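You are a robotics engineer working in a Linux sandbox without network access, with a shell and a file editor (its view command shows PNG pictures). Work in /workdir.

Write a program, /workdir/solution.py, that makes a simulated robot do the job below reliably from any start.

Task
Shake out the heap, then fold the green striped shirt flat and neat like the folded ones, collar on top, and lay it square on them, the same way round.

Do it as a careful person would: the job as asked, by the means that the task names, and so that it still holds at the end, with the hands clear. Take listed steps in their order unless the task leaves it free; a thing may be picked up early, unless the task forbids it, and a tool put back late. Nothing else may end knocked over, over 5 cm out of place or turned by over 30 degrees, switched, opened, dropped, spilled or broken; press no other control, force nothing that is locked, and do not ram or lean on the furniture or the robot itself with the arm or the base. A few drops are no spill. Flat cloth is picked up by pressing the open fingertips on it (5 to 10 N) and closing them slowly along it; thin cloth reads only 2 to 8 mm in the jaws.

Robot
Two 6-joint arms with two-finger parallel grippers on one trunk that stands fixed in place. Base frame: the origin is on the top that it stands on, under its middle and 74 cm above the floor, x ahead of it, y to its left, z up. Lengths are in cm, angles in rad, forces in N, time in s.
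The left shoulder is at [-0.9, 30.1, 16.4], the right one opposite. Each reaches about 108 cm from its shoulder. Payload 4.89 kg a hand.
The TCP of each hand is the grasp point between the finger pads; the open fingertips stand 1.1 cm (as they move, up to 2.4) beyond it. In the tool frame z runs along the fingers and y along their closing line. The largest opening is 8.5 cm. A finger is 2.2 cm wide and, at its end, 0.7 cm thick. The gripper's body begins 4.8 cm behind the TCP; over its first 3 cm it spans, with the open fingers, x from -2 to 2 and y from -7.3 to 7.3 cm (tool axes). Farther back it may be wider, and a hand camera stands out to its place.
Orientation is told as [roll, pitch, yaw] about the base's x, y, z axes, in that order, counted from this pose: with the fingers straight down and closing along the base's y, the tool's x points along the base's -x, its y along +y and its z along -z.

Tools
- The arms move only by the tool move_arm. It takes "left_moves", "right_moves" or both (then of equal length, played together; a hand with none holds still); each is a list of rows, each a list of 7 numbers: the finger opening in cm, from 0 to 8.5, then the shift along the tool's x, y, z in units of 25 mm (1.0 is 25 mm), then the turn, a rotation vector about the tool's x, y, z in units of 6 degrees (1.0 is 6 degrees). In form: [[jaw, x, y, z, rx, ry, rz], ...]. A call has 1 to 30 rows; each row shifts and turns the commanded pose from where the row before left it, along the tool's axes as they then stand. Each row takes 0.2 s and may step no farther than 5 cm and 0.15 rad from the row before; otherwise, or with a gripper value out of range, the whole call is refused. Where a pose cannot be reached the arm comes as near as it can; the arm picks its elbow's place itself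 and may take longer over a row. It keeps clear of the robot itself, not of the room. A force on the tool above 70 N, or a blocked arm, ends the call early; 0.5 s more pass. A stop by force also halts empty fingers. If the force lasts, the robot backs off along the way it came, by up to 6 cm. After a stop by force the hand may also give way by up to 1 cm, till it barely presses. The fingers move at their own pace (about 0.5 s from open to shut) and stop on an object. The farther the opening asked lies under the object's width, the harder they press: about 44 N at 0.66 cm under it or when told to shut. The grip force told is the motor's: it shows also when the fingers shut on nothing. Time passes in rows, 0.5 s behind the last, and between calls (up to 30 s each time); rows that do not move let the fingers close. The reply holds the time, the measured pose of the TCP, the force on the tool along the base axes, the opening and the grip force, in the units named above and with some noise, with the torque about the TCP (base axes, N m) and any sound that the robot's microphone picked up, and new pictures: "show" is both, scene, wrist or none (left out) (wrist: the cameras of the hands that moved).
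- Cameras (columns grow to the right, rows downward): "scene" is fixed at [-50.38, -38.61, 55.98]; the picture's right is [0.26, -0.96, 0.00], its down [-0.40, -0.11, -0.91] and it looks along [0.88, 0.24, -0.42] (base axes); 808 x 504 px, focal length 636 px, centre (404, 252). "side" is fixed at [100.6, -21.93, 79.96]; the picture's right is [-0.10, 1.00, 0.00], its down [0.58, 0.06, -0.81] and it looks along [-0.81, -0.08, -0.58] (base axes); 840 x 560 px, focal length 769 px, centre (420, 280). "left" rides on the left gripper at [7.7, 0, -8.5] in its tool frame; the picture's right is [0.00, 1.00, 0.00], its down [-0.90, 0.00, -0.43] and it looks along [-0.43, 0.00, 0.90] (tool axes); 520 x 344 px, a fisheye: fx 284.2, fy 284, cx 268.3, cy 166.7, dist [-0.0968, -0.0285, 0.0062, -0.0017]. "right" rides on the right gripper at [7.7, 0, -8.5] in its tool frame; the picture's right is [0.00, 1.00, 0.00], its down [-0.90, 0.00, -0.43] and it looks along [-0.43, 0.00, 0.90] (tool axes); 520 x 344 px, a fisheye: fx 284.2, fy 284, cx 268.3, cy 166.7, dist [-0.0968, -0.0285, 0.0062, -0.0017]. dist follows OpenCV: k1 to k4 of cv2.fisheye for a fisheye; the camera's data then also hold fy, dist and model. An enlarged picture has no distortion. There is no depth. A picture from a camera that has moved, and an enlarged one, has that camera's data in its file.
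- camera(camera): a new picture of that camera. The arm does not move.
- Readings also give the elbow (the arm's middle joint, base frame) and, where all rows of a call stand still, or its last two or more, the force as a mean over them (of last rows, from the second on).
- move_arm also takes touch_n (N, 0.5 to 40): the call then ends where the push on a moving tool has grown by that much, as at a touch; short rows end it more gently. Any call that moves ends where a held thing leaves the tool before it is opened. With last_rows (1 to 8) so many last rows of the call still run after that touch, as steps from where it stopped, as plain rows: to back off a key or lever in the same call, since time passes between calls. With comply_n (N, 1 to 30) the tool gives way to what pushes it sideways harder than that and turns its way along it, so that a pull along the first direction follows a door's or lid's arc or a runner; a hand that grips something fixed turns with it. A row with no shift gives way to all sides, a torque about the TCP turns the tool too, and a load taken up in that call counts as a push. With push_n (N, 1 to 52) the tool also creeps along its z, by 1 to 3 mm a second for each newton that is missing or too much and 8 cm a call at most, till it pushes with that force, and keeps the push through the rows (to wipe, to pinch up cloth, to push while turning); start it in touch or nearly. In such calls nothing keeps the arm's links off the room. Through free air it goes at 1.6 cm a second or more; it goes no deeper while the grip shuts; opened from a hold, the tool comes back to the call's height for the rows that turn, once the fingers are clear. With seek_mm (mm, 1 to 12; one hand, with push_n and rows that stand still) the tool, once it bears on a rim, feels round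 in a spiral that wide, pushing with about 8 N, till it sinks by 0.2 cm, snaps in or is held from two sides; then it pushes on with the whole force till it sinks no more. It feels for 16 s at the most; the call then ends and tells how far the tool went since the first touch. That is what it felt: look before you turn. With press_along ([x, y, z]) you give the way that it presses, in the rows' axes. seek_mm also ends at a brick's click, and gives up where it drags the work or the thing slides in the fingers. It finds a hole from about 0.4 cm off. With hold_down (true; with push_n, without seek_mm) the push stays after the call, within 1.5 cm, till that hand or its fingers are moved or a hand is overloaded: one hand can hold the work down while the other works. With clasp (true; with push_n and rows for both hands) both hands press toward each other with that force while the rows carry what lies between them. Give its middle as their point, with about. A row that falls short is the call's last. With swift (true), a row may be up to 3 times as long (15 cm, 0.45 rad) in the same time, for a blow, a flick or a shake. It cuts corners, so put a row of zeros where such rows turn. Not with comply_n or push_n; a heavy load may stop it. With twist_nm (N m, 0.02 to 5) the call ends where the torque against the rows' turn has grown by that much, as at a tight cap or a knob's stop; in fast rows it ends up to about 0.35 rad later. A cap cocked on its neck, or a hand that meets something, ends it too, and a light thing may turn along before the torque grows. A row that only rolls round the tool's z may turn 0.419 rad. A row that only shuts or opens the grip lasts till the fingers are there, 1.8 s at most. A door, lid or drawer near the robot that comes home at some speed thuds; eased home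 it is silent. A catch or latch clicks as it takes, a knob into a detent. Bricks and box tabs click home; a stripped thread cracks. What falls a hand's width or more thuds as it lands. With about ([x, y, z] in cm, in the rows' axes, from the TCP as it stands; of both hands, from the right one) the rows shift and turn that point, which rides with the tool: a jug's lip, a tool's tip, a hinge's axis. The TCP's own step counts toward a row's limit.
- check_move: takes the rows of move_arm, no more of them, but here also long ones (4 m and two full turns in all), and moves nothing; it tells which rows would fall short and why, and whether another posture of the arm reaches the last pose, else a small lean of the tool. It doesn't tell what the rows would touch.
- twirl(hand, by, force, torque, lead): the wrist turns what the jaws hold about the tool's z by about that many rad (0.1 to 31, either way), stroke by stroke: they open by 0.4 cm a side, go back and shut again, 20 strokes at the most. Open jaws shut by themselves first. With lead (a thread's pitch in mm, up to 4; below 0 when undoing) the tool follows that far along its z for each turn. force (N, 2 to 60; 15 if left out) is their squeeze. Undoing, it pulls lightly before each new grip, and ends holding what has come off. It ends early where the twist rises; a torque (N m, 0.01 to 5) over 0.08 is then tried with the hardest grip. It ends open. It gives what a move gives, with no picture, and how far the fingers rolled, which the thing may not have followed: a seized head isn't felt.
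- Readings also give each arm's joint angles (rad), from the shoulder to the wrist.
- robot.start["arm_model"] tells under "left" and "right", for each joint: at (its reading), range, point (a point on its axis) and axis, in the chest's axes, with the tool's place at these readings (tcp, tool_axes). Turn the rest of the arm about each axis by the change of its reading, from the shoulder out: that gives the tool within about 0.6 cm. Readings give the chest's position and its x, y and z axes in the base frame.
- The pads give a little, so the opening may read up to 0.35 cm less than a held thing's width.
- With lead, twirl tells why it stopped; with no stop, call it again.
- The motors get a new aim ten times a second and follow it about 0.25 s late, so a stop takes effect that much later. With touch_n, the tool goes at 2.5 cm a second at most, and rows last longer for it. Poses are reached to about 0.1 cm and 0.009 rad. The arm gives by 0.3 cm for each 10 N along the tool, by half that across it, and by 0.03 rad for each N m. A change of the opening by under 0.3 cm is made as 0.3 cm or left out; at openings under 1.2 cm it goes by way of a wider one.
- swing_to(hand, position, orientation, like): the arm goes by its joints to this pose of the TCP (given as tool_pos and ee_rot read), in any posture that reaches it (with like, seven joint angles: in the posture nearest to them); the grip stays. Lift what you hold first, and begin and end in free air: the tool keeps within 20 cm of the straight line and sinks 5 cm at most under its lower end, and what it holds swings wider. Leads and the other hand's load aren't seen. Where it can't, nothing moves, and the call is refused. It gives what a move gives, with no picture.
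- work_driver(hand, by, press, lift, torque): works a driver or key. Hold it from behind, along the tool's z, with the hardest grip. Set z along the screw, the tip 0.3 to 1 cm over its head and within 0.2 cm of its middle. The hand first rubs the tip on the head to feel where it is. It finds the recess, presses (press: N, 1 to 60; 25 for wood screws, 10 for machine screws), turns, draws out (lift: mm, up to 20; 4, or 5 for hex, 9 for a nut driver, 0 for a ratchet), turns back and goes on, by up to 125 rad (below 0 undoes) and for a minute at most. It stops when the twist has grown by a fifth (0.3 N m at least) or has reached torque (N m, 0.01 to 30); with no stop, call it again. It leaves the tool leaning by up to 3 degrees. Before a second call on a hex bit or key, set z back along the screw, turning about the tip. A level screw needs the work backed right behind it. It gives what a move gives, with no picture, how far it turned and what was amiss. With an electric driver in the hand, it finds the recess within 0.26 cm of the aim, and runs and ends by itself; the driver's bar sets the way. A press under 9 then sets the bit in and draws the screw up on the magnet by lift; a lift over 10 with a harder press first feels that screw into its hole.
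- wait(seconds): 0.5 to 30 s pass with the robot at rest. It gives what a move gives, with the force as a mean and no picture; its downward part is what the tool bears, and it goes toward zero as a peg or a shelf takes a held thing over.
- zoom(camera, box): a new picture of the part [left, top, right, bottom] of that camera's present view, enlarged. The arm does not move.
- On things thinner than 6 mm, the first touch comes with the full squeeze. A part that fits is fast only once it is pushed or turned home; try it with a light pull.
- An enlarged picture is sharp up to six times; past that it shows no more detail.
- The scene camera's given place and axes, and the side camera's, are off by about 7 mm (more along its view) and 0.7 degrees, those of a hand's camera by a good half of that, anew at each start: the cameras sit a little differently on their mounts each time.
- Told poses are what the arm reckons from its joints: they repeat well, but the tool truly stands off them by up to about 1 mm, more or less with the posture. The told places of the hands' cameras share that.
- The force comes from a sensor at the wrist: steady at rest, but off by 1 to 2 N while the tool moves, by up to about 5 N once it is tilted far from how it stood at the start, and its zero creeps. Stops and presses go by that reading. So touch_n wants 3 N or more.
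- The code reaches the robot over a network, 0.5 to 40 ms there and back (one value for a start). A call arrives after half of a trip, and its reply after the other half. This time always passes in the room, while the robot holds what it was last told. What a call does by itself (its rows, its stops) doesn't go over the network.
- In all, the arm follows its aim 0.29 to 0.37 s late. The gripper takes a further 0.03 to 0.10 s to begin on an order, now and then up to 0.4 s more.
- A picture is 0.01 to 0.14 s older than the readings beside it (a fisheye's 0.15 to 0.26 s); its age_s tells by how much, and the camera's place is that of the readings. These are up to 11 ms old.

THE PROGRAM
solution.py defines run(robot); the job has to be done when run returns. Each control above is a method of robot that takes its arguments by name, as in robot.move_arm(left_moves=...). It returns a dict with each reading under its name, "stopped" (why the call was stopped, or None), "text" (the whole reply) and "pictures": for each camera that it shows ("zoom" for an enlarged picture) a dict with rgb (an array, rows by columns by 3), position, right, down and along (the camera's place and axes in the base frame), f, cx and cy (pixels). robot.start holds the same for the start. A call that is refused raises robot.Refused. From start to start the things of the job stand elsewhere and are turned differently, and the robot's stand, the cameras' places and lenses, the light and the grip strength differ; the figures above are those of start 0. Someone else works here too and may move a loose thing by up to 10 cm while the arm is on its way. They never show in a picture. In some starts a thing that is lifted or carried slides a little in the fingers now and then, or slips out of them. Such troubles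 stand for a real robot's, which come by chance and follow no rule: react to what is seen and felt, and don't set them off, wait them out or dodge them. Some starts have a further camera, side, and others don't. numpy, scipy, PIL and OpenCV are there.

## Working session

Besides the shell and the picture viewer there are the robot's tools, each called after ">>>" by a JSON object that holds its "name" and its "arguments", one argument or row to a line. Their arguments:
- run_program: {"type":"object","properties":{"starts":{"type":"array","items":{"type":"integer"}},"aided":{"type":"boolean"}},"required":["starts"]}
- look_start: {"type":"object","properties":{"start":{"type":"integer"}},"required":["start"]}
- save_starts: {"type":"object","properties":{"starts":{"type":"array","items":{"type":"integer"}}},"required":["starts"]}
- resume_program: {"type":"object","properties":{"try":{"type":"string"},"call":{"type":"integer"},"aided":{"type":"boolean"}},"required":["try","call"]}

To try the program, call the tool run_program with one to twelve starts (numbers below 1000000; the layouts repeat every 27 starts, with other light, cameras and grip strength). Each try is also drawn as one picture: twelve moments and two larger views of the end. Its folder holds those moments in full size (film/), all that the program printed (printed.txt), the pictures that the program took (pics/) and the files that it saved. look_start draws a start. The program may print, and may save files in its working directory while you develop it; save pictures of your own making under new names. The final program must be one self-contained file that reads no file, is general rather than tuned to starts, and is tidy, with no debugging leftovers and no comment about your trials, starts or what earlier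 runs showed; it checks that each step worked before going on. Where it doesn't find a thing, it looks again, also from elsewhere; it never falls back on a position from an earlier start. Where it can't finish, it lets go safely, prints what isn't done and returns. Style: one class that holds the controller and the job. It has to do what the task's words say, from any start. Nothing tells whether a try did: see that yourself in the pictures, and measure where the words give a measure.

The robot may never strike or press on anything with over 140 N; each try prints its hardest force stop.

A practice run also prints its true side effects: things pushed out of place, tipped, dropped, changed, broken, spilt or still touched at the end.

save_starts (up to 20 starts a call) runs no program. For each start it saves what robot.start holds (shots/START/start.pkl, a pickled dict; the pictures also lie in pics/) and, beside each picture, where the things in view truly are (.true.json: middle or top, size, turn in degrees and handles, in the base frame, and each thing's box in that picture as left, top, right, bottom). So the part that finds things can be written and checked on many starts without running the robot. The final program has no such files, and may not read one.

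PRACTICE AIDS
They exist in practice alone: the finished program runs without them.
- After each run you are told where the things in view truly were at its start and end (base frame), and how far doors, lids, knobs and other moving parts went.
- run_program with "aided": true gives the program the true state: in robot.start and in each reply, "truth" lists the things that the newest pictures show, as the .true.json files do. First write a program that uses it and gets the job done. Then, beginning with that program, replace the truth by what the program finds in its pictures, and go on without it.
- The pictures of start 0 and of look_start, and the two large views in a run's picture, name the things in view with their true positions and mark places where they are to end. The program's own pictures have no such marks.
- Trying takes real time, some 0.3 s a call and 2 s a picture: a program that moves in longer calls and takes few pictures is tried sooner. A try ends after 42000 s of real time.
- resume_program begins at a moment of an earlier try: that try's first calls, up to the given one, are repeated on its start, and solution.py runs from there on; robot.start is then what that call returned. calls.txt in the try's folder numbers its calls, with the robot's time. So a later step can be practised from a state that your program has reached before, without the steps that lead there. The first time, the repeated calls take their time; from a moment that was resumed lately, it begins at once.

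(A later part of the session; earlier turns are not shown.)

```bash
cd /workdir && cat src/d_job.py
```

```text
class ShirtFolder:
    """Moves the two arms and does the job."""

    def __init__(self, robot):
        self.robot, self.state = robot, dict(robot.start)
        self.jaw = {hand: min(8.5, self.state[f"{hand}_width"]) for hand in HANDS}
        self.table = self.pile = self.outline = None
        self.tilt, self.rest = dict.fromkeys(HANDS), {}
        self.random = np.random.default_rng(0)
        self.shaken, self.last = False, None
        self.misses = self.vain_shakes = self.spreads = self.drapes = self.knocks = 0

    # Readings and motion

    def pose(self, hand):
        turn = Rotation.from_euler("xyz", self.state[f"{hand}_ee_rot"]).as_matrix()
        return np.array(self.state[f"{hand}_tool_pos"], float), turn @ TOOL_DOWN

    def joints(self, hand):
        return np.delete(np.array(self.state[f"{hand}_joint angles"], float), 2)

    def holds(self, hand):
        return self.jaw[hand] == 0 and self.state[f"{hand}_width"] > 0.1

    def thickness(self, hand):
        """How thick the held cloth would be without the squeeze."""
        return self.state[f"{hand}_width"] + 0.006 * self.state[f"{hand}_grasp_force"]

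    def send(self, rows, **options):
        self.state.update(self.robot.move_arm(**{f"{hand}_moves": r for hand, r in rows.items()}, **options))
        self.jaw.update({hand: r[-1][0] for hand, r in rows.items()})
        stopped = self.state["stopped"]
        if stopped and "touch_n" not in options and "left the tool" not in stopped:
            self.knocks += "near the other arm" not in stopped
            raise RuntimeError(f"an arm was stopped ({stopped})")

    def follow(self, ways, step=4.6, turn=0.138, jaws=None, **options):
        """Play the poses (positions, axes) of the hands together; False if they did not get to the last."""
        jaws = {**self.jaw, **(jaws or {})}
        count = len(next(iter(ways.values()))[0])
        path = {hand: [self.pose(hand)] for hand in ways}
        for i, pace in enumerate(np.broadcast_to(step, count)):
            moves = {hand: (*path[hand][-1], p[i] - path[hand][-1][0],
                            Rotation.from_matrix(path[hand][-1][1].T @ R[i]).as_rotvec())
                     for hand, (p, R) in ways.items()}
            n = int(max(max(np.linalg.norm(d) / pace, np.linalg.norm(w) / turn) for _, _, d, w in moves.values())) + 1
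            for hand, (p, R, d, w) in moves.items():
                shares = np.arange(1, n + 1) / n
                path[hand] += [(p + f * d, R @ Rotation.from_rotvec(f * w).as_matrix()) for f in shares]
        scale = 3 if options.get("swift") else 1
        for first in range(1, len(next(iter(path.values()))), 30):
            goals = {hand: poses[first:first + 30] for hand, poses in path.items()}
            self.send({hand: self.rows(hand, poses, jaws[hand], scale) for hand, poses in goals.items()}, **options)
            if self.state["stopped"] or any(np.linalg.norm(self.pose(h)[0] - g[-1][0]) > 2.5 for h, g in goals.items()):
                return False
        return True

    def rows(self, hand, poses, jaw, scale):
        (p, R), rows = self.pose(hand), []
        for goal, axes in poses:
            d, w = R.T @ (goal - p), Rotation.from_matrix(R.T @ axes).as_rotvec()
            d *= min(1, 4.98 * scale / (np.linalg.norm(d) + 1e-9))
            w *= min(1, 0.1495 * scale / (np.linalg.norm(w) + 1e-9))
            rows.append([float(jaw), *(d / 2.5).tolist(), *(w / np.radians(6)).tolist()])
            p, R = p + R @ d, R @ Rotation.from_rotvec(w).as_matrix()
        return rows

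    def travel(self, goal, jaws=None):
        """Take the empty hands through free air to these joint angles."""
        for _ in range(6):
            corners = self.route(goal)
            q = np.vstack([np.linspace(a, b, 120) for a, b in zip(corners, corners[1:])])
            poses = {hand: forward(hand, q[:, k])[:2] for k, hand in enumerate(HANDS)}
            rows = np.max([np.maximum(np.linalg.norm(np.diff(p, axis=0), axis=1) / 4.3,
                                      Rotation.from_matrix(R[:-1].transpose(0, 2, 1) @ R[1:]).magnitude() / 0.128)
                           for p, R in poses.values()], 0).cumsum()
            i = [*np.searchsorted(rows, np.linspace(0, rows[-1], int(rows[-1]) + 2)[1:-1]), -1, -1]
            if self.follow({hand: (p[i], R[i]) for hand, (p, R) in poses.items()}, 4.95, 0.149, jaws):
                return
        raise RuntimeError("an arm is held up")

    # Planning

    def ground(self, xy, margin=3.0):
        if self.pile is None:
            return np.zeros(xy.shape[:-1])
        return (PILE_TOP + 0.5) * (outside(self.pile, BOARD, xy) < margin)

    def clearance(self, xy):
        """How far places on the table are from its edges, from the pile and from the robot's feet."""
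        feet = [np.linalg.norm(xy - (BASE * m)[:2], axis=-1) - 8 for m in MIRROR.values()]
        post = np.linalg.norm(xy, axis=-1) - 7
        return np.min([-outside(self.table, TABLE, xy), outside(self.pile, BOARD, xy), post, *feet], 0)

    def room(self, hand, q):
        """How clear an arm is of itself, the table, the pile and the room around the table, and its links."""
        links = forward(hand, q)[2]
        ends, radii = links[..., 3:10, :, :], RADII[3:10, None]
        gaps = [ends[..., 2] - OFF_TABLE[:, None]]
        if self.pile:
            spots = np.linspace(ends[..., 0, :], ends[..., 1, :], 7, axis=-2)
            to_pile = np.maximum(outside(self.pile, BOARD, spots), spots[..., 2] - PILE_TOP - 0.5)
            gaps.append(to_pile - OFF_PILE[:, None])
        if self.table:
            to_wall = TABLE[1] - local(self.table, ends)[..., 1] - radii
            # Things hang on the wall higher up. An arm that is mounted close to it has its elbow's swing free.
            wanted = np.interp(ends[..., 2], (30, 45), (2, OVERHANG))
            mount = TABLE[1] - local(self.table, BASE * MIRROR[hand])[1]
            wanted[..., 0, :] = wanted[..., 1, 0] = min(OVERHANG, mount - ELBOW_SWING)
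            gaps += [to_wall - wanted, ELBOW_ROOM - outside(self.table, TABLE, ends) - radii]
        return np.min([self_gap(links), 40 * (q[..., 1] + 0.5), *(gap.min((-1, -2)) for gap in gaps)], 0), links

    def parks(self, hand):
        """Postures in which an idle arm can wait, and their links."""
        now = self.joints(hand)
        q = np.array([now] + [[a, b, c, b + c, 1.57, now[5] / 2] for a in (-1.7, -1.3, -0.9, -0.5, 0, 0.5)
                              for b, c in ((0, 1.35), (0, 1.0), (0.35, 0.9))])
        gap, links = self.room(hand, q)
        usable = (gap > 0) & (links[:, -1, 1, 2] > 14)
        return q[usable], links[usable]

    def route(self, goal):
        """Corners of a free way for both arms in joint space, found by growing a tree from either end."""
        ends = np.array([[self.joints(hand) for hand in HANDS], [goal.get(hand, self.joints(hand)) for hand in HANDS]])
        floors = [min(13, forward(hand, ends[:, k])[2][:, 8:, :, 2].min() - 1.5) for k, hand in enumerate(HANDS)]

        def gaps(q):
            """How clear the arms are of everything else, and of each other."""
            rooms, links = zip(*(self.room(hand, q[:, k]) for k, hand in enumerate(HANDS)))
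            heights = [arm[:, 8:, :, 2].min((-1, -2)) - floor for arm, floor in zip(links, floors)]
            ranges = [inverse(hand, *forward(hand, q[:, k])[:2])[1] + 1 for k, hand in enumerate(HANDS)]
            return np.min([*rooms, *heights, *ranges], 0), mutual_gap(*links)

        def advance(a, b):
            """How far the arms get on the straight way from a to b, and whether that is all the way."""
            q = np.linspace(a, b, int(stride(b - a) / 0.06) + 2)
            room, apart = gaps(q)
            # Arms that are close to each other at an end of the way have to part as they move from there.
            wanted = np.minimum((end_apart + 8 * care * stride(q[:, None] - ends)).min(1), 1.3 + 2 * care)
            blocked = (room < min(1.3, *end_room) - 0.3) | (apart < wanted - 0.3)
            return (q[max(0, blocked.argmax() - 2)], False) if blocked.any() else (b, True)

        def grow(tree, q):
            branch = min(tree, key=lambda branch: np.square(branch[-1] - q).sum())
            end, arrived = advance(branch[-1], q)
            tree.append(branch + [end])
            return arrived

        end_room, end_apart = gaps(ends)
        trees, q = [[[end]] for end in ends], ends[1]
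        for n in range(1400):
            care = np.interp(n, (100, 400), (1, 0))
            grow(trees[n % 2], q)
            if grow(trees[1 - n % 2], trees[n % 2][-1][-1]):
                way, corners = trees[0][-1] + trees[1][-1][::-1], [0]
                while corners[-1] < len(way) - 1:
                    later = range(len(way) - 1, corners[-1] + 1, -1)
                    corners.append(next((i for i in later if advance(way[corners[-1]], way[i])[1]), corners[-1] + 1))
                return [way[i] for i in corners]
            q = ends[0] + self.random.random((2, 1)) * (ends[1] - ends[0]) - (0, 0.1, 0.2, 0.3, 0, 0)
            q += self.random.normal(0, min(0.8, 0.15 + 0.01 * n), (2, 6)) * (1, 0.6, 0.6, 0.6, 0.5, 0.3)
            q = np.where(self.random.random((2, 1)) < 0.25, ends[1 - n % 2], np.clip(q, JOINT_LOW, JOINT_HIGH))
        raise RuntimeError("there is no free way for the arms")

    def choices(self, hand, track, k, layers):
        """Every tilt of a hand at every key of a track, for each layer (swivel, flip), with its cost."""
        R = tool_axes(track.azimuth[:, None] + layers[:, :1, None], TILTS[:, 0], TILTS[:, 1], layers[:, 1:, None])
        p = track.points[:, k, None] - tip_reach(0) * R[..., 2]
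        q, gap = inverse(hand, p, R)
        gap[:, :2, (np.abs(TILTS) > (track.style.lean, 0)).any(1)] = -9
        live = (gap > 0).any(2).all(1)
        if not live.any():
            return None
        layers, R, p, q, gap = layers[live], R[live], p[live], q[live], gap[live]
        reached, links = gap > 0, np.zeros(gap.shape + (len(RADII), 2, 3), np.float32)
        room, links[reached] = self.room(hand, q[reached])
        gap[reached] = np.minimum(gap[reached], room)
        cost = crowding(gap) + track.weight[:, None] * ((R[..., :2, 2] + track.wrist[:, None]) ** 2).sum(-1)
        cost[:, 0] += PINCH_COST + 2.5 * np.abs(layers[:, :1]) + 0.03 * np.abs(q[:, 0, :, 5] - self.joints(hand)[5])
        jump = np.abs(q[:, 1:, :, None, ::5] - q[:, :-1, None, :, ::5]).max(-1)
        step = 0.5 * TILT_CHANGE + BARRED * ((jump > 1.2) | (TILT_CHANGE > 0.35))
        step[:, 0] += BARRED * (TILT_CHANGE > 0)
        step += track.style.stiff * np.abs(TILTS[:, None, 0] - TILTS[:, 0])
        return SimpleNamespace(layers=layers, p=p, R=R, q=q, links=links, cost=cost, step=step)

    def plan_with(self, track, layers):
        """The poses along a track for the hands in this order (each with its layers), or None."""
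        choices, ways, park, crossed = [], [], {}, 0
        for k, hand in enumerate(layers):
            choices.append(self.choices(hand, track, k, layers[hand]))
            ways.append(choices[-1] and cheapest(choices[-1]))
            if not ways[-1] or ways[-1].cost > BARRED / 2:
                return None
        if len(ways) == 1:
            idle = next(hand for hand in HANDS if hand not in layers)
            q, links = self.parks(idle)
            j = mutual_gap(ways[0].links, links[:, None]).min(1).argmax()
            park[idle], other = q[j], np.broadcast_to(links[j], ways[0].links.shape)
        else:
            for k in (0, 1, 0, 1) if mutual_gap(ways[0].links, ways[1].links).min() < 3 else ():
                ways[k] = cheapest(choices[k], ways[1 - k].links)
                if k and ways[k].total < BARRED / 2:
                    break
            other = ways[1].links
            grip = {hand: way.p[1] for hand, way in zip(layers, ways)}
            crossed = excess(unit(grip["right"] - grip["left"])[1] - 0.3)
        cost = sum(way.cost for way in ways) + crowding(mutual_gap(ways[0].links, other)).sum() + 12 * crossed
        if cost > BARRED / 2:
            return None
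        gaps, links = zip(*map(self.halfway, layers, ways))
        worst = min(np.min(gaps), mutual_gap(links[0], other[1:] if park else links[1]).min())
        if worst < -1.5:
            return None
        cost += 4 * excess(-worst) + self.snagging(track, (ways[0].links, other))
        return SimpleNamespace(cost=cost, track=track, park=park, ways=dict(zip(layers, ways)))

    def halfway(self, hand, way):
        """The arm's room and links midway between the keys."""
        u, _, v = np.linalg.svd(way.R[1:] + way.R[:-1])
        q, gap = inverse(hand, (way.p[1:] + way.p[:-1]) / 2, u @ v)
        room, links = self.room(hand, q)
        return np.minimum(gap + 1, room), links

    def snagging(self, track, arms):
        """The cost of hanging cloth that brushes the robot or is held beyond the table."""
        top = np.concatenate([track.points, track.points.mean(1, keepdims=True)], 1)[2:-2]
        cloth = np.stack([top - UP, at(top, np.clip(top[..., 2] - track.style.length - 2, 0, None))], -2)
        gaps = [capsule_gap(cloth, np.full(top.shape[1], 3.0), arm[2:-2, :5], RADII[:5]) for arm in arms]
        gaps.append(capsule_gap(cloth, np.full(top.shape[1], 3.0), POST, POST_RADII))
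        return 0.08 * excess(-np.min(gaps, 0)).sum() + 0.02 * excess(outside(self.table, TABLE, top)).sum()

    def plan(self, track):
        """The best plan for a track with either hand at either end, or None."""
        plans, tips = [], np.linspace(track.points[:-1], track.points[1:], 6)
        if (tips[..., 2] < self.ground(tips)).any():
            return None
        for swivels in filter(len, (track.style.swivels[:1], track.style.swivels[1:])):
            swivels = {track.style.swivels[0], *swivels}
            layers = np.array([(swivel, flip) for swivel in swivels for flip in (1, -1)])
            for hands in itertools.permutations(HANDS, track.points.shape[1]):
                plans.append(self.plan_with(track, dict.fromkeys(hands, layers)))
            if any(plan and plan.cost < 6 for plan in plans):
                break
        return min(filter(None, plans), key=lambda plan: plan.cost, default=None)

    def places(self, footprint):
        """Frames all over the table, and how badly a footprint (u, v, clearance, weight), mirrored in v, fits there."""
        xy = grid(-10, 80, -70, 71, 3.0).reshape(-1, 2)
        xy, axes = xy[self.clearance(xy) > 5], heading(np.radians(np.arange(0, 360, 15)))
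        frames = np.repeat(xy, len(axes), 0)[:, None], np.tile(axes, (len(xy), 1))[:, None]
        footprint = np.vstack([footprint, np.multiply(footprint, (1, -1, 1, 1))])
        return frames, excess(footprint[:, 2] - self.clearance(place(frames, footprint[:, :2]))) @ footprint[:, 3]

    def best_place(self, frames, misfit, guess, tracks, tries=150):
        """The plan for the last of the tracks that a frame gives, at the frame where all of them go best."""
< truncated lines 258-453 >
...       if plan.track.style in (HALVE, DRAPE):
            self.carry(plan, range(keys.stop - len(left) - 1, 1, -1))
            self.let_go(plan, 0)
        else:
            self.lay(plan, keys.stop - len(left))
        return False

    def lay(self, plan, first=None):
        """Lay the cloth down along the rest of the plan and let go."""
        keys = range(first or plan.track.hang + 1, len(plan.track.points) - 1)
        while keys:
            keys = self.carry(plan, keys, step=plan.track.style.speed)
        self.last, self.outline = plan.track.style, place(plan.frame, plan.track.style.outline)
        self.let_go(plan)

    def release(self):
        """Lower what the hands still hold, open them and raise them."""
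        def shift(hands, rise, **options):
            self.follow({hand: ([self.pose(hand)[0] + rise * UP], [self.pose(hand)[1]]) for hand in hands}, **options)

        holding = list(filter(self.holds, HANDS))
        if holding:
            with contextlib.suppress(RuntimeError, self.robot.Refused):
                shift(holding, min(0, PILE_TOP + 7 - min(self.pose(hand)[0][2] for hand in holding)), touch_n=10)
        low = [hand for hand in HANDS if hand in holding or self.pose(hand)[0][2] < 13]
        if low:
            with contextlib.suppress(RuntimeError, self.robot.Refused):
                shift(low, 0, jaws=dict.fromkeys(low, 4.0))
                shift(low, 8)

    # The job

    def drag(self, view, grips):
        """Slide the shirt with one hand to where these two grips are easy to reach; False if there is no way to."""
        core = view.xy.reshape(-1, 2)[ndimage.distance_transform_edt(view.mask).argmax()]
        shifts = grid(-24, 25, -24, 25, 3.0).reshape(-1, 1, 2)
        frames = core + shifts, np.broadcast_to(vec(1, 0), shifts.shape)
        misfit = (0.3 * excess(3 - self.clearance(self.outline + shifts)).sum(1)
                  + 0.3 * excess(8 - self.clearance(core + shifts * np.linspace(0, 1, 5)[:, None])).sum(1)
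                  + 0.04 * np.linalg.norm(shifts[:, 0], axis=1)
                  + 0.15 * np.abs(shifts[:, 0] @ unit(grips[1] - grips[0])))
        floor = 1.0 + self.ground(core, -3.5)
        plan = self.best_place(frames, misfit, effort(grips + shifts), lambda frame: [
            pinch_track(SHAKE, grips + frame[0] - core),
            hand_track(DRAG, core[None], floor, [at([core], floor + 1.5), at([frame[0]], 2.5), at([frame[0]], 1.5)],
                       [0.0] * 3, np.zeros(2))])
        if not plan or np.linalg.norm(plan.frame[0] - core) < 4:
            return False
        if self.take(plan):
            self.lay(plan)
        return True

    def shake(self, grips, floor, safe, widest, front_up=False):
        """Lift the shirt by two points, stretch and shake it and lay it down; False if there is no way to.

        The hands part to the safe span, and on to the widest one unless the cloth gets taut before. With front_up, the
        first grip ends on the left.
        """
        def track(frame, span):
            ends = place(frame, [(12, span / 2), (12, -span / 2)])
            ends = ends if front_up or effort(grips, ends) < effort(grips, ends[::-1]) else ends[::-1]
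            return lay_track(SHAKE, grips, floor, ends, frame[1], slack=max(0.1, span - safe))

        if not self.plan(pinch_track(SHAKE, grips, floor)):
            return False
        hem = 12 - SHAKE.laid[self.shaken]
        body = [(u, v, 2, 0.6) for u in np.linspace(hem + 7, 12, 3) for v in (4, 11)]
        rim = [(hem + 1, v, 3, 1.2) for v in (3, 10, 16)] + [(hem + 7, 17, 1, 0.6), (hem - 3, 15, 0, 0.2)]
        frames, misfit = self.places(body + rim + [(12, 16, 4.5, 1), (0, 17, 0, 0.3)])
        ends, corners = (place(frames, [(u, v), (u, -v)]) for u, v in ((12, 0.4 * widest), (hem + 2, 14)))
        guess = np.minimum(effort(grips, ends), effort(grips, ends[:, ::-1]) + BARRED * front_up) + effort(corners)
        plan = self.best_place(frames, misfit, guess, lambda frame: [
            *(pinch_track(SPREAD, place(frame, mirrored((hem + u, 14)))) for u in (6, 1)), track(frame, widest)])
        if plan and self.take(plan):
            taut = plan.track.hang + 1
            self.follow({hand: (way.p[[taut]], way.R[[taut]]) for hand, way in plan.ways.items()}, touch_n=4)
            span = np.linalg.norm(np.subtract(*(p + tip_reach(0) * R[:, 2] for p, R in map(self.pose, HANDS))))
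            if span < widest - 1:
                layers = {hand: way.layer[None] for hand, way in plan.ways.items()}
                narrower = self.plan_with(track(plan.frame, max(safe, span - 1.5)), layers)
                if narrower:
                    plan.track, plan.ways, taut = narrower.track, narrower.ways, narrower.track.hang + 1
                self.carry(plan, [taut])
            self.carry(plan, taut + np.array([1, 0, 1, 0, 0]), step=14, turn=0.42, swift=True)
            self.shaken, self.vain_shakes = True, self.vain_shakes + 1
            self.lay(plan, taut + 1)
        return bool(plan)

    def shake_by(self, view, tips, front_up):
        """Shake the shirt by these tips, or first drag it to where they are handy; False if there is no way to."""
        grips = inside_tips(view.points, tips, SHAKE.inset + 0.5 * min(self.misses, 2))
        apart = np.linalg.norm(grips[1] - grips[0])
        easy = self.plan(pinch_track(SHAKE, grips))
        if not self.shaken and self.last is not DRAG and (not easy or easy.cost > AWKWARD) and self.drag(view, grips):
            return True
        widest = max(SHAKE.span, apart)
        safe = min(widest, apart * (0.5 + 0.5 * np.sqrt(max(1, AREA / area(view)))))
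        return self.shake(grips, 0.3 + self.ground(grips, -3.5), safe, widest, front_up)

    def shake_out(self, view, frame):
        """Shake the shirt by its sleeves if its frame is known, else by two tips; False if there is no way to.

        The farthest tips may be opposite corners, which do not open the shirt, so they take turns with neighbours.
        """
        kinds = farthest_tips(view.points), neighbouring_tips(view.points) if self.shaken else []
        pairs = [(sleeve_tips(view, frame), True)] if frame else []
        pairs += [(tips, False) for turn in itertools.zip_longest(*kinds) for tips in turn if tips is not None]
        first = (0, 1, 0, 1, 2, 3)[self.vain_shakes % 6] + self.misses // 2
        return (any(self.shake_by(view, *pair) for pair in pairs[first:] + pairs[:first])
                or self.last is not DRAG and any(self.drag(view, tips) for tips, _ in pairs[:3]))

    def spread(self, view, hem):
        """Lift the shirt by the corners of its hem and lay it out face up; False if there is no way to."""
        uv, sides = local(hem, view.points), (SPREAD.side, -SPREAD.side)
        grips = place(hem, [(uv[np.abs(uv[:, 1] - v) < 1.5, 0].min(initial=3) + SPREAD.inset, v) for v in sides])
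        ends = np.array([(SPREAD.inset - LENGTH / 2, v) for v in sides])[::face(view, hem)]
        middle = np.array([(HALF_FOLD - LENGTH / 2, s * HALVE.side) for s in (1, -1)])
        body = [(u, *rest) for u in np.linspace(-21, 21, 7) for rest in ((3.5, 1, 1), (10, 1.5, 1.2), (15.5, 0.5, 0.5))]
        frames, misfit = self.places(body + [(-21, 14, 1, 0.6), (12, 23, 0, 0.15), (26, 8, 0, 0.15)])
        misfit += 1.5 * excess(5.5 - outside(self.pile, BOARD, place(frames, middle))).sum(-1)
        guess = effort(grips, place(frames, ends)) + effort(place(frames, middle))
        plan = self.best_place(frames, misfit, guess, lambda frame: [
            pinch_track(HALVE, place(frame, middle)), lay_track(SPREAD, grips, 0.3, place(frame, ends), -frame[1])])
        if plan and self.take(plan):
            self.spreads += 1
            self.lay(plan)
        return bool(plan)

    def halve(self, view, flat):
        """Lift the shirt across its middle and lay it down doubled, collar on top; False if there is no way to."""
        grips = place(flat, [(extent(view, flat)[1, 0] / 2, s * HALVE.side) for s in (1, -1)])
        ends = np.array([(HALVE.inset - FOLDED[0], s * HALVE.side) for s in (1, -1)])
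        body = [(u, *rest) for u in (-11, -4, 3, 10) for rest in ((3.5, 1, 1), (10, 1.5, 1.2), (15.5, 0.5, 1))]
        frames, misfit = self.places(body + [(2, 22, 0, 0.3), (17, 10, 0, 0.3)])
        misfit += 0.01 * np.linalg.norm(place(frames, ends) - grips, axis=-1).sum(-1)
        for side, swing in self.drape_ways():
            held = place(frames, DRAPE.grips * (1, side))
            guess = effort(grips, place(frames, ends)) + effort(held, self.drape_ends(side))
            plan = self.best_place(frames, misfit, guess, lambda frame: [
                self.drape_track(frame, side, swing), lay_track(HALVE, grips, 0.3, place(frame, ends), -frame[1])])
            if plan:
                if self.take(plan):
                    self.lay(plan)
                return True
        return False

    def drape_ends(self, side):
        return place(self.pile, DRAPE.ends * (1, side))

    def drape_track(self, frame, side, swing):
        return lay_track(DRAPE, place(frame, DRAPE.grips * (1, side)), 0.5, self.drape_ends(side),
                         side * left_of(self.pile[1]), PILE_TOP + 0.3, bulge=10 * (self.pile[0][0] < 0), swing=swing)

    def drape_plans(self, frame):
        """The plan for each way (side of the pile on which the hands end, swing) that has one, the best first."""
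        plans = {way: self.plan(self.drape_track(frame, *way)) for way in itertools.product((1, -1), DRAPE.swings)}
        costs = {way: plan.cost + 3 * (DRAPE.swings[0] - way[1]) for way, plan in plans.items() if plan}
        return {way: plans[way] for way in sorted(costs, key=costs.get)}

    def drape_ways(self):
        """The ways to drape that are worth preparing, the most promising first."""
        others = [(side, DRAPE.swings[0]) for side in (1, -1)]
        return list(dict.fromkeys([*self.drape_plans((MIDDLE + (15, 0), self.pile[1])), *others]))

    def drape(self, view, halved):
        """Lift the doubled shirt along one side and drape it on the pile in three; False if there is no way to."""
        frame = place(halved, (extent(view, halved)[:, 0].mean(), 0)), halved[1]
        self.find_pile(frame)
        plan = next(iter(self.drape_plans(frame).values()), None)
        if plan and self.take(plan):
            plan.frame, self.drapes = self.pile, self.drapes + 1
            self.lay(plan)
            self.pat()
        return bool(plan)

    def pat(self):
        """Press the corners of the folded shirt flat, or the nearest spots on its sides that a hand gets to."""
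        for u, v in PAT.corners:
            spots = place(self.pile, [[(share * u, v)] for share in (1, 0.6, 0.25)])
            plan = next(filter(None, (self.plan(pinch_track(PAT, spot, PILE_TOP + 0.9)) for spot in spots)), None)
            if plan:
                self.descend(plan, PAT.jaw, 0)
                self.carry(plan, [0])

    def inspect(self):
        """Whether the shirt lies neatly on the pile, and its frame there (None if much of it lies beside the pile)."""
        view = top_view(self.look(ring(self.pile[0], 17), PILE_TOP), self.pile[0], 32, PILE_TOP + THICKNESS)
        pieces = blobs(keep_only(view, view.mask & (outside(self.table, TABLE, view.xy) < 3)), 50)
        if not pieces or (outside(self.pile, BOARD, keep_only(view, np.any(pieces, 0)).points) > 2).mean() > 0.25:
            return False, None
        frame, score = match(view, PACKAGE)
        if score < 0.6:
            return False, self.pile
        u, v = local(frame, view.points).T
        flush = (np.ptp(extent(view, self.pile), axis=0) < 2 * FOLDED + 2.3).all()
        square = frame[1] @ self.pile[1] > np.cos(0.14)
        collar_in_middle = abs(np.percentile(v[u > 0], (0.2, 99.8)).mean()) < 1.8
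        smooth = score > 0.88 - 0.03 * self.drapes and creases(view, frame) < 1 + 1.5 * self.drapes
        return smooth and flush and square and collar_in_middle, frame

    def lift_off(self, frame):
        """Take the shirt off the pile by one of its sides; False if there is no way to."""
        for side in (1, -1)[::(-1) ** self.misses]:
            grips = place(frame, DRAPE.ends * (1, side))
            apart = np.linalg.norm(grips[1] - grips[0])
            if self.shake(grips, PILE_TOP + THICKNESS, apart, apart):
                return True
        return False

    def advance(self, view):
        """Do the next thing that the shirt on the table needs; False if there is no way to."""
        known, again, hopeful = None, False, self.misses < 4
        if self.shaken:
            lenience = 0.015 * np.clip(self.spreads - 1, 0, 6)
            for shape, length, least, act in ((HALVED, 22.3, 0.895, self.drape), (FLAT, LENGTH, 0.86, self.halve)):
                frame, score = match(view, shape)
                if score > 0.7 and abs(np.ptp(extent(view, frame)[:, 0]) - length) < 2.3:
                    known, again = frame, shape is FLAT and self.spreads % 2
                    if hopeful and score > least - lenience and act(view, frame):
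                        return True
            hem, score = match(view, HEM)
            if score > 0.93:
                known, self.vain_shakes = known or hem, 0
                # Laid on its face, the shirt curls its hem under, so it is turned over first.
                if hopeful and face(view, hem) < 0 and self.shake_by(view, sleeve_tips(view, hem), True):
                    return True
                if hopeful and (again or self.last is not SPREAD) and self.spread(view, hem):
                    return True
        return self.shake_out(view, known)

    def step(self):
        """Look, and do what comes next; True once the job is done."""
        if self.outline is None:
            self.survey()
        if self.last is DRAPE:
            neat, frame = self.inspect()
            if neat or frame and self.lift_off(frame):
                return neat
        view = self.find_shirt()
        if not (view and self.advance(view) or self.last is DRAPE and self.lift_off(self.pile)):
            raise RuntimeError("the shirt is out of reach" if view else "the shirt is not to be seen on the table")
        return False

    def run(self):
        setbacks = []
        for _ in range(ROUNDS):
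            try:
                if self.step():
                    print("The shirt lies folded on the pile.")
                    return
            except (RuntimeError, self.robot.Refused) as error:
                setbacks.append(str(error))
                self.release()
            if len(setbacks) > 3 or self.knocks > 1 or self.misses > 7:
                break
        undone = "folded neatly on the pile" if self.shaken else "shaken out, folded or laid on the pile"
        print(f"Not done: the shirt is not {undone}.", *setbacks, sep="\n")


def run(robot):
    ShirtFolder(robot).run()
```

```bash
cd /workdir && sed -n 256,456p src/d_job.py
```

```text
    def best_place(self, frames, misfit, guess, tracks, tries=150):
        """The plan for the last of the tracks that a frame gives, at the frame where all of them go best."""
        guess, found = misfit + guess, []
        for _ in range(tries):
            i = guess.argmin()
            if len(found) == 6 or found and guess[i] > min(cost for cost, _ in found):
                break
            frame = frames[0][i, 0], frames[1][i, 0]
            alike = (np.linalg.norm(frames[0][:, 0] - frame[0], axis=1) < 7) & (frames[1][:, 0] @ frame[1] > 0.95)
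            guess[alike] += 4
            guess[i] = np.inf
            wanted = tracks(frame)
            plans = list(itertools.takewhile(bool, map(self.plan, wanted)))
            if len(plans) == len(wanted):
                plans[-1].frame = frame
                found.append((misfit[i] + 0.5 * sum(plan.cost for plan in plans), plans[-1]))
        return min(found, key=lambda f: f[0], default=(0, None))[1]

    # Seeing

    def viewpoint(self, points, z):
        """The hand and the posture for a view of these points that neither arm nor fingers hide.

        For a camera whose mount is not measured yet, a posture with the hand turned round comes first.
        """
        middle, best = (points.min(0) + points.max(0)) / 2, (np.inf,)
        offsets = np.vstack([np.zeros(2), 14 * heading(np.arange(6) * np.pi / 3)])
        eyes = np.repeat([at(middle + offset, height) for offset in offsets for height in (58, 48)], 12, 0)
        aim = Rotation.from_rotvec(np.cross(-UP, unit(at(middle, z) - eyes))).as_matrix()
        R = aim @ tool_axes(np.arange(len(eyes)) * np.pi / 6, 0.26)
        index, steps = np.arange(len(eyes))[:, None], np.arange(2, 11)
        turns = index - index % 12 + (index + steps) % 12
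        sight = np.stack(np.broadcast_arrays(eyes[:, None], at(points, z)), -2)
        x, y, depth = np.einsum("npi,nij->jnp", unit(sight[..., 1, :] - sight[..., 0, :]), R)
        pitch = np.arctan2(-x, depth)
        unseen = excess(-0.1 - pitch) + excess(pitch - np.where(np.abs(y) < 0.22, 0.9, 0.6))
        for hand, idle in (HANDS, HANDS[::-1]):
            q, gap = inverse(hand, eyes - R @ CAMERA, R)
            room, links = self.room(hand, q)
            parks, parked = self.parks(idle)
            own = np.minimum(capsule_gap(sight[:, :, None], np.zeros(1), links[:, None, :6], RADII[:6]),
                             capsule_gap(sight[:, :, None], np.zeros(1), POST, POST_RADII))
            other = capsule_gap(sight[:, None, :, None], np.zeros(1), parked[:, None], RADII)
            cost = (BARRED * (np.minimum(gap, room) < 1) + 12 * unseen.sum(1) + 0.4 * np.clip(2 - own, 0, 6).sum(1)
                    + 0.1 * np.linalg.norm(eyes[:, :2] - middle, axis=1) + 0.25 * np.abs(q - self.joints(hand)).max(1))
            cost = (cost[:, None] + BARRED * (mutual_gap(links[:, None], parked) < 3)
                    + 0.4 * np.clip(4 - other, 0, 8).sum(2) + 0.2 * np.abs(parks - self.joints(idle)).max(1))
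            second = cost[turns] + 5 * (1 + np.cos(steps * np.pi / 6))[:, None]
            total = cost + 0.3 * np.minimum(second.min(1), 30) * (self.tilt[hand] is None)
            i, j = np.unravel_index(total.argmin(), total.shape)
            if total[i, j] < best[0]:
                views = [turns[i, second[i, :, j].argmin()], i] if self.tilt[hand] is None else [i]
                best = total[i, j], hand, [{hand: q[n], idle: parks[j]} for n in views if cost[n, j] < BARRED]
        return best[1:] if best[0] < BARRED else self.viewpoint(points + 0.2 * (MIDDLE - middle), z)

    def look(self, points, z=0.0):
        """A picture of these points from above, corrected for the way its camera sits on the mount."""
        (hand, postures), pictures = self.viewpoint(points, z), []
        for posture in postures:
            self.travel(posture, dict.fromkeys(HANDS, 8.5))
            pictures.append(self.picture(hand))
        if len(pictures) == 2:
            self.tilt[hand] = mount_error(pictures, at(points.mean(0) + grid(-26, 26, -26, 26, 0.4), z).reshape(-1, 3))
        return pictures[-1] if self.tilt[hand] is None else tilted(pictures[-1], self.tilt[hand])

    def picture(self, hand):
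        return self.robot.camera(camera=hand)["pictures"][hand]

    def lookouts(self):
        """Places spread over the table, from which to look for a thing that is missing."""
        return sorted(place(self.table, TABLE * [(0, 0), (0.5, 0.5), (0.5, -0.5), (-0.5, 0.5), (-0.5, -0.5)]),
                      key=lambda xy: np.linalg.norm(xy - MIDDLE))

    def survey(self):
        """Find the table, the pile and roughly the heap."""
        pictures = []
        for p, lean in SURVEYS:
            self.travel({hand: inverse(hand, p * MIRROR[hand], tool_axes(np.pi / 2, lean))[0] for hand in HANDS})
            pictures += map(self.picture, HANDS)
        self.table = find_table([top_view(picture, MIDDLE, 90, 0, 0.5) for picture in pictures])
        self.pile = max((match(top_view(p, vec(25, 0), 55, PILE_TOP, 0.5), PACKAGE) for p in pictures),
                        key=lambda found: found[1])[0]
        self.find_pile()
        heaps = [view.points.mean(0) for view in map(self.shirt_in, pictures) if view]
        self.outline = ring(np.mean(heaps, 0) if heaps else MIDDLE, 15)

    def find_pile(self, shirt=None):
        """Measure the pile from above, leaving out the frame of a shirt that lies near it."""
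        for spot in [self.pile[0], *self.lookouts()]:
            for _ in range(2):
                view = top_view(self.look(ring(spot, 15), PILE_TOP), spot, 36, PILE_TOP)
                if shirt:
                    keep_only(view, view.mask & (outside(shirt, vec(12, 20), seen_at(view, 1.0)) > 0))
                frame, score = match(view, PACKAGE)
                if score > 0.72 and np.linalg.norm(frame[0] - spot) < 6:
                    self.pile = frame
                    return
                if score < 0.55:
                    break
                spot = frame[0]
        raise RuntimeError("the pile is not to be found")

    def shirt_in(self, picture):
        """The top view of the shirt alone, or None if the picture does not show it."""
        centre = MIDDLE
        for half, cell in ((70, 0.5), (36, CELL)):
            view = top_view(picture, centre, half, 0.5, cell)
            pile = np.minimum(*(outside(self.pile, FOLDED, xy) for xy in (view.xy, seen_at(view, PILE_TOP))))
            pieces = blobs(keep_only(view, view.mask & (pile > 1.5) & (outside(self.table, TABLE, view.xy) < 12)), 50)
            if not pieces:
                return None
            points = keep_only(view, pieces[0]).points
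            centre = (points.min(0) + points.max(0)) / 2
        return view

    def find_shirt(self):
        """The top view of the shirt from straight above it, or None if it is nowhere on the table."""
        for outline in [self.outline] + [ring(spot, 25) for spot in self.lookouts()]:
            for _ in range(3):
                picture = self.look(outline)
                frame, score = match(top_view(picture, self.pile[0], 28, PILE_TOP, 0.5), PACKAGE)
                if score > 0.75 and 2.5 < np.linalg.norm(frame[0] - self.pile[0]) < 13:
                    self.pile = frame
                view = self.shirt_in(picture)
                if view is None:
                    break
                self.outline = view.points[(view.points @ heading(np.arange(8) * np.pi / 4).T).argmax(0)]
                if np.abs(self.outline.min(0) + self.outline.max(0) - outline.min(0) - outline.max(0)).max() < 18:
                    return view
                outline = self.outline
        return None

    # Handling cloth

    def descend(self, plan, jaw, rise):
        """Bring the fingertips down to this far above the plan's grips; False if something stops them much higher."""
        ways = plan.ways
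        self.travel({**plan.park, **{hand: way.q[0] for hand, way in ways.items()}}, dict.fromkeys(ways, jaw))
        self.rest = {hand: self.state[f"{hand}_contact_force"][2] for hand in ways}
        shorter = tip_reach(0) - tip_reach(jaw)
        goals = {hand: way.p[1] + (rise + 1.1 * abs(way.R[1][2, 0])) * UP + shorter * way.R[1][:, 2]
                 for hand, way in ways.items()}
        self.follow({hand: ([goals[hand]], [way.R[1]]) for hand, way in ways.items()}, touch_n=10)
        return all(np.linalg.norm(self.pose(hand)[0] - goals[hand]) < 2.2 for hand in ways)

    def pinch(self, plan):
        """Press the open fingertips on the cloth and close them along it; True if every hand has enough of it."""
        style, ways = plan.track.style, plan.ways
        jaw, push = style.jaw + 0.8 * min(self.misses, 2), style.push + min(self.misses, 2)
        if not self.descend(plan, jaw, 0.6):
            return False
        for _ in range(5):
            self.send({hand: [[jaw, 0, 0, 0, 0, 0, 0]] * 4 for hand in ways}, push_n=push)
            if all(self.state[f"{hand}_contact_force"][2] - self.rest[hand] > 0.55 * push for hand in ways):
                break
        openings, rows = [*np.arange(jaw - 0.8, 1.0, -0.8), 0, 0], {}
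        for hand in ways:
            # Where the jaws close along the line between the hands, the inner finger stays in its place.
            (p, R), middle = self.pose(hand), plan.track.points[0].mean(0)
            inward = np.cos(style.closing) * R[:, 1] @ unit(middle - at(p, middle[2]))
            aside = inward * (jaw / 2 - 0.3) / 2.5 / (len(openings) - 1)
            rows[hand] = [[float(opening), 0.12 * (-1) ** k, float(aside * (k > 0)), -0.01, 0, 0, 0]
                          for k, opening in enumerate(openings)]
        self.send(rows)
        return all(self.holds(hand) and (self.thickness(hand) > style.thin or self.misses > 1) for hand in ways)

    def carry(self, plan, keys, **options):
        """Take the hands through keys of a plan. Returns the keys that are left if a hand loses the cloth."""
        keys, holding = list(keys), [hand for hand in plan.ways if self.holds(hand)]
        while keys:
            if self.follow({hand: (way.p[keys], way.R[keys]) for hand, way in plan.ways.items()}, **options):
                return []
            away = sum(np.linalg.norm(way.p[keys] - self.pose(hand)[0], axis=1) for hand, way in plan.ways.items())
            keys = keys[away.argmin() + 1:]
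            if not all(map(self.holds, holding)):
                break
        return keys

    def let_go(self, plan, key=-1):
        """Open the fingers, draw them out of the cloth and go to a key of the plan."""
        ways, jaws = {}, {}
        for hand, way in plan.ways.items():
            p, R = self.pose(hand)
            ways[hand] = [p - back * R[:, 2] for back in (0.3, 0.6, 0.9, 3)] + [way.p[key]], [R] * 4 + [way.R[key]]
            jaws[hand] = min(8.5, max(2.5, self.state[f"{hand}_width"] + 1.8))
        self.follow(ways, 3.5, jaws=jaws)

    def take(self, plan):
        """Pinch the cloth and bring it to where it hangs; False, with empty hands, if that fails."""
        self.misses += 1 if not self.pinch(plan) else -self.misses
        if self.misses:
            self.let_go(plan, 0)
            return False
        keys = range(2, plan.track.hang + 1)
        left = self.carry(plan, keys, step=4.8)
        if all(map(self.holds, plan.ways)):
            return True
        if plan.track.style in (HALVE, DRAPE):
            self.carry(plan, range(keys.stop - len(left) - 1, 1, -1))
            self.let_go(plan, 0)
        else:
```

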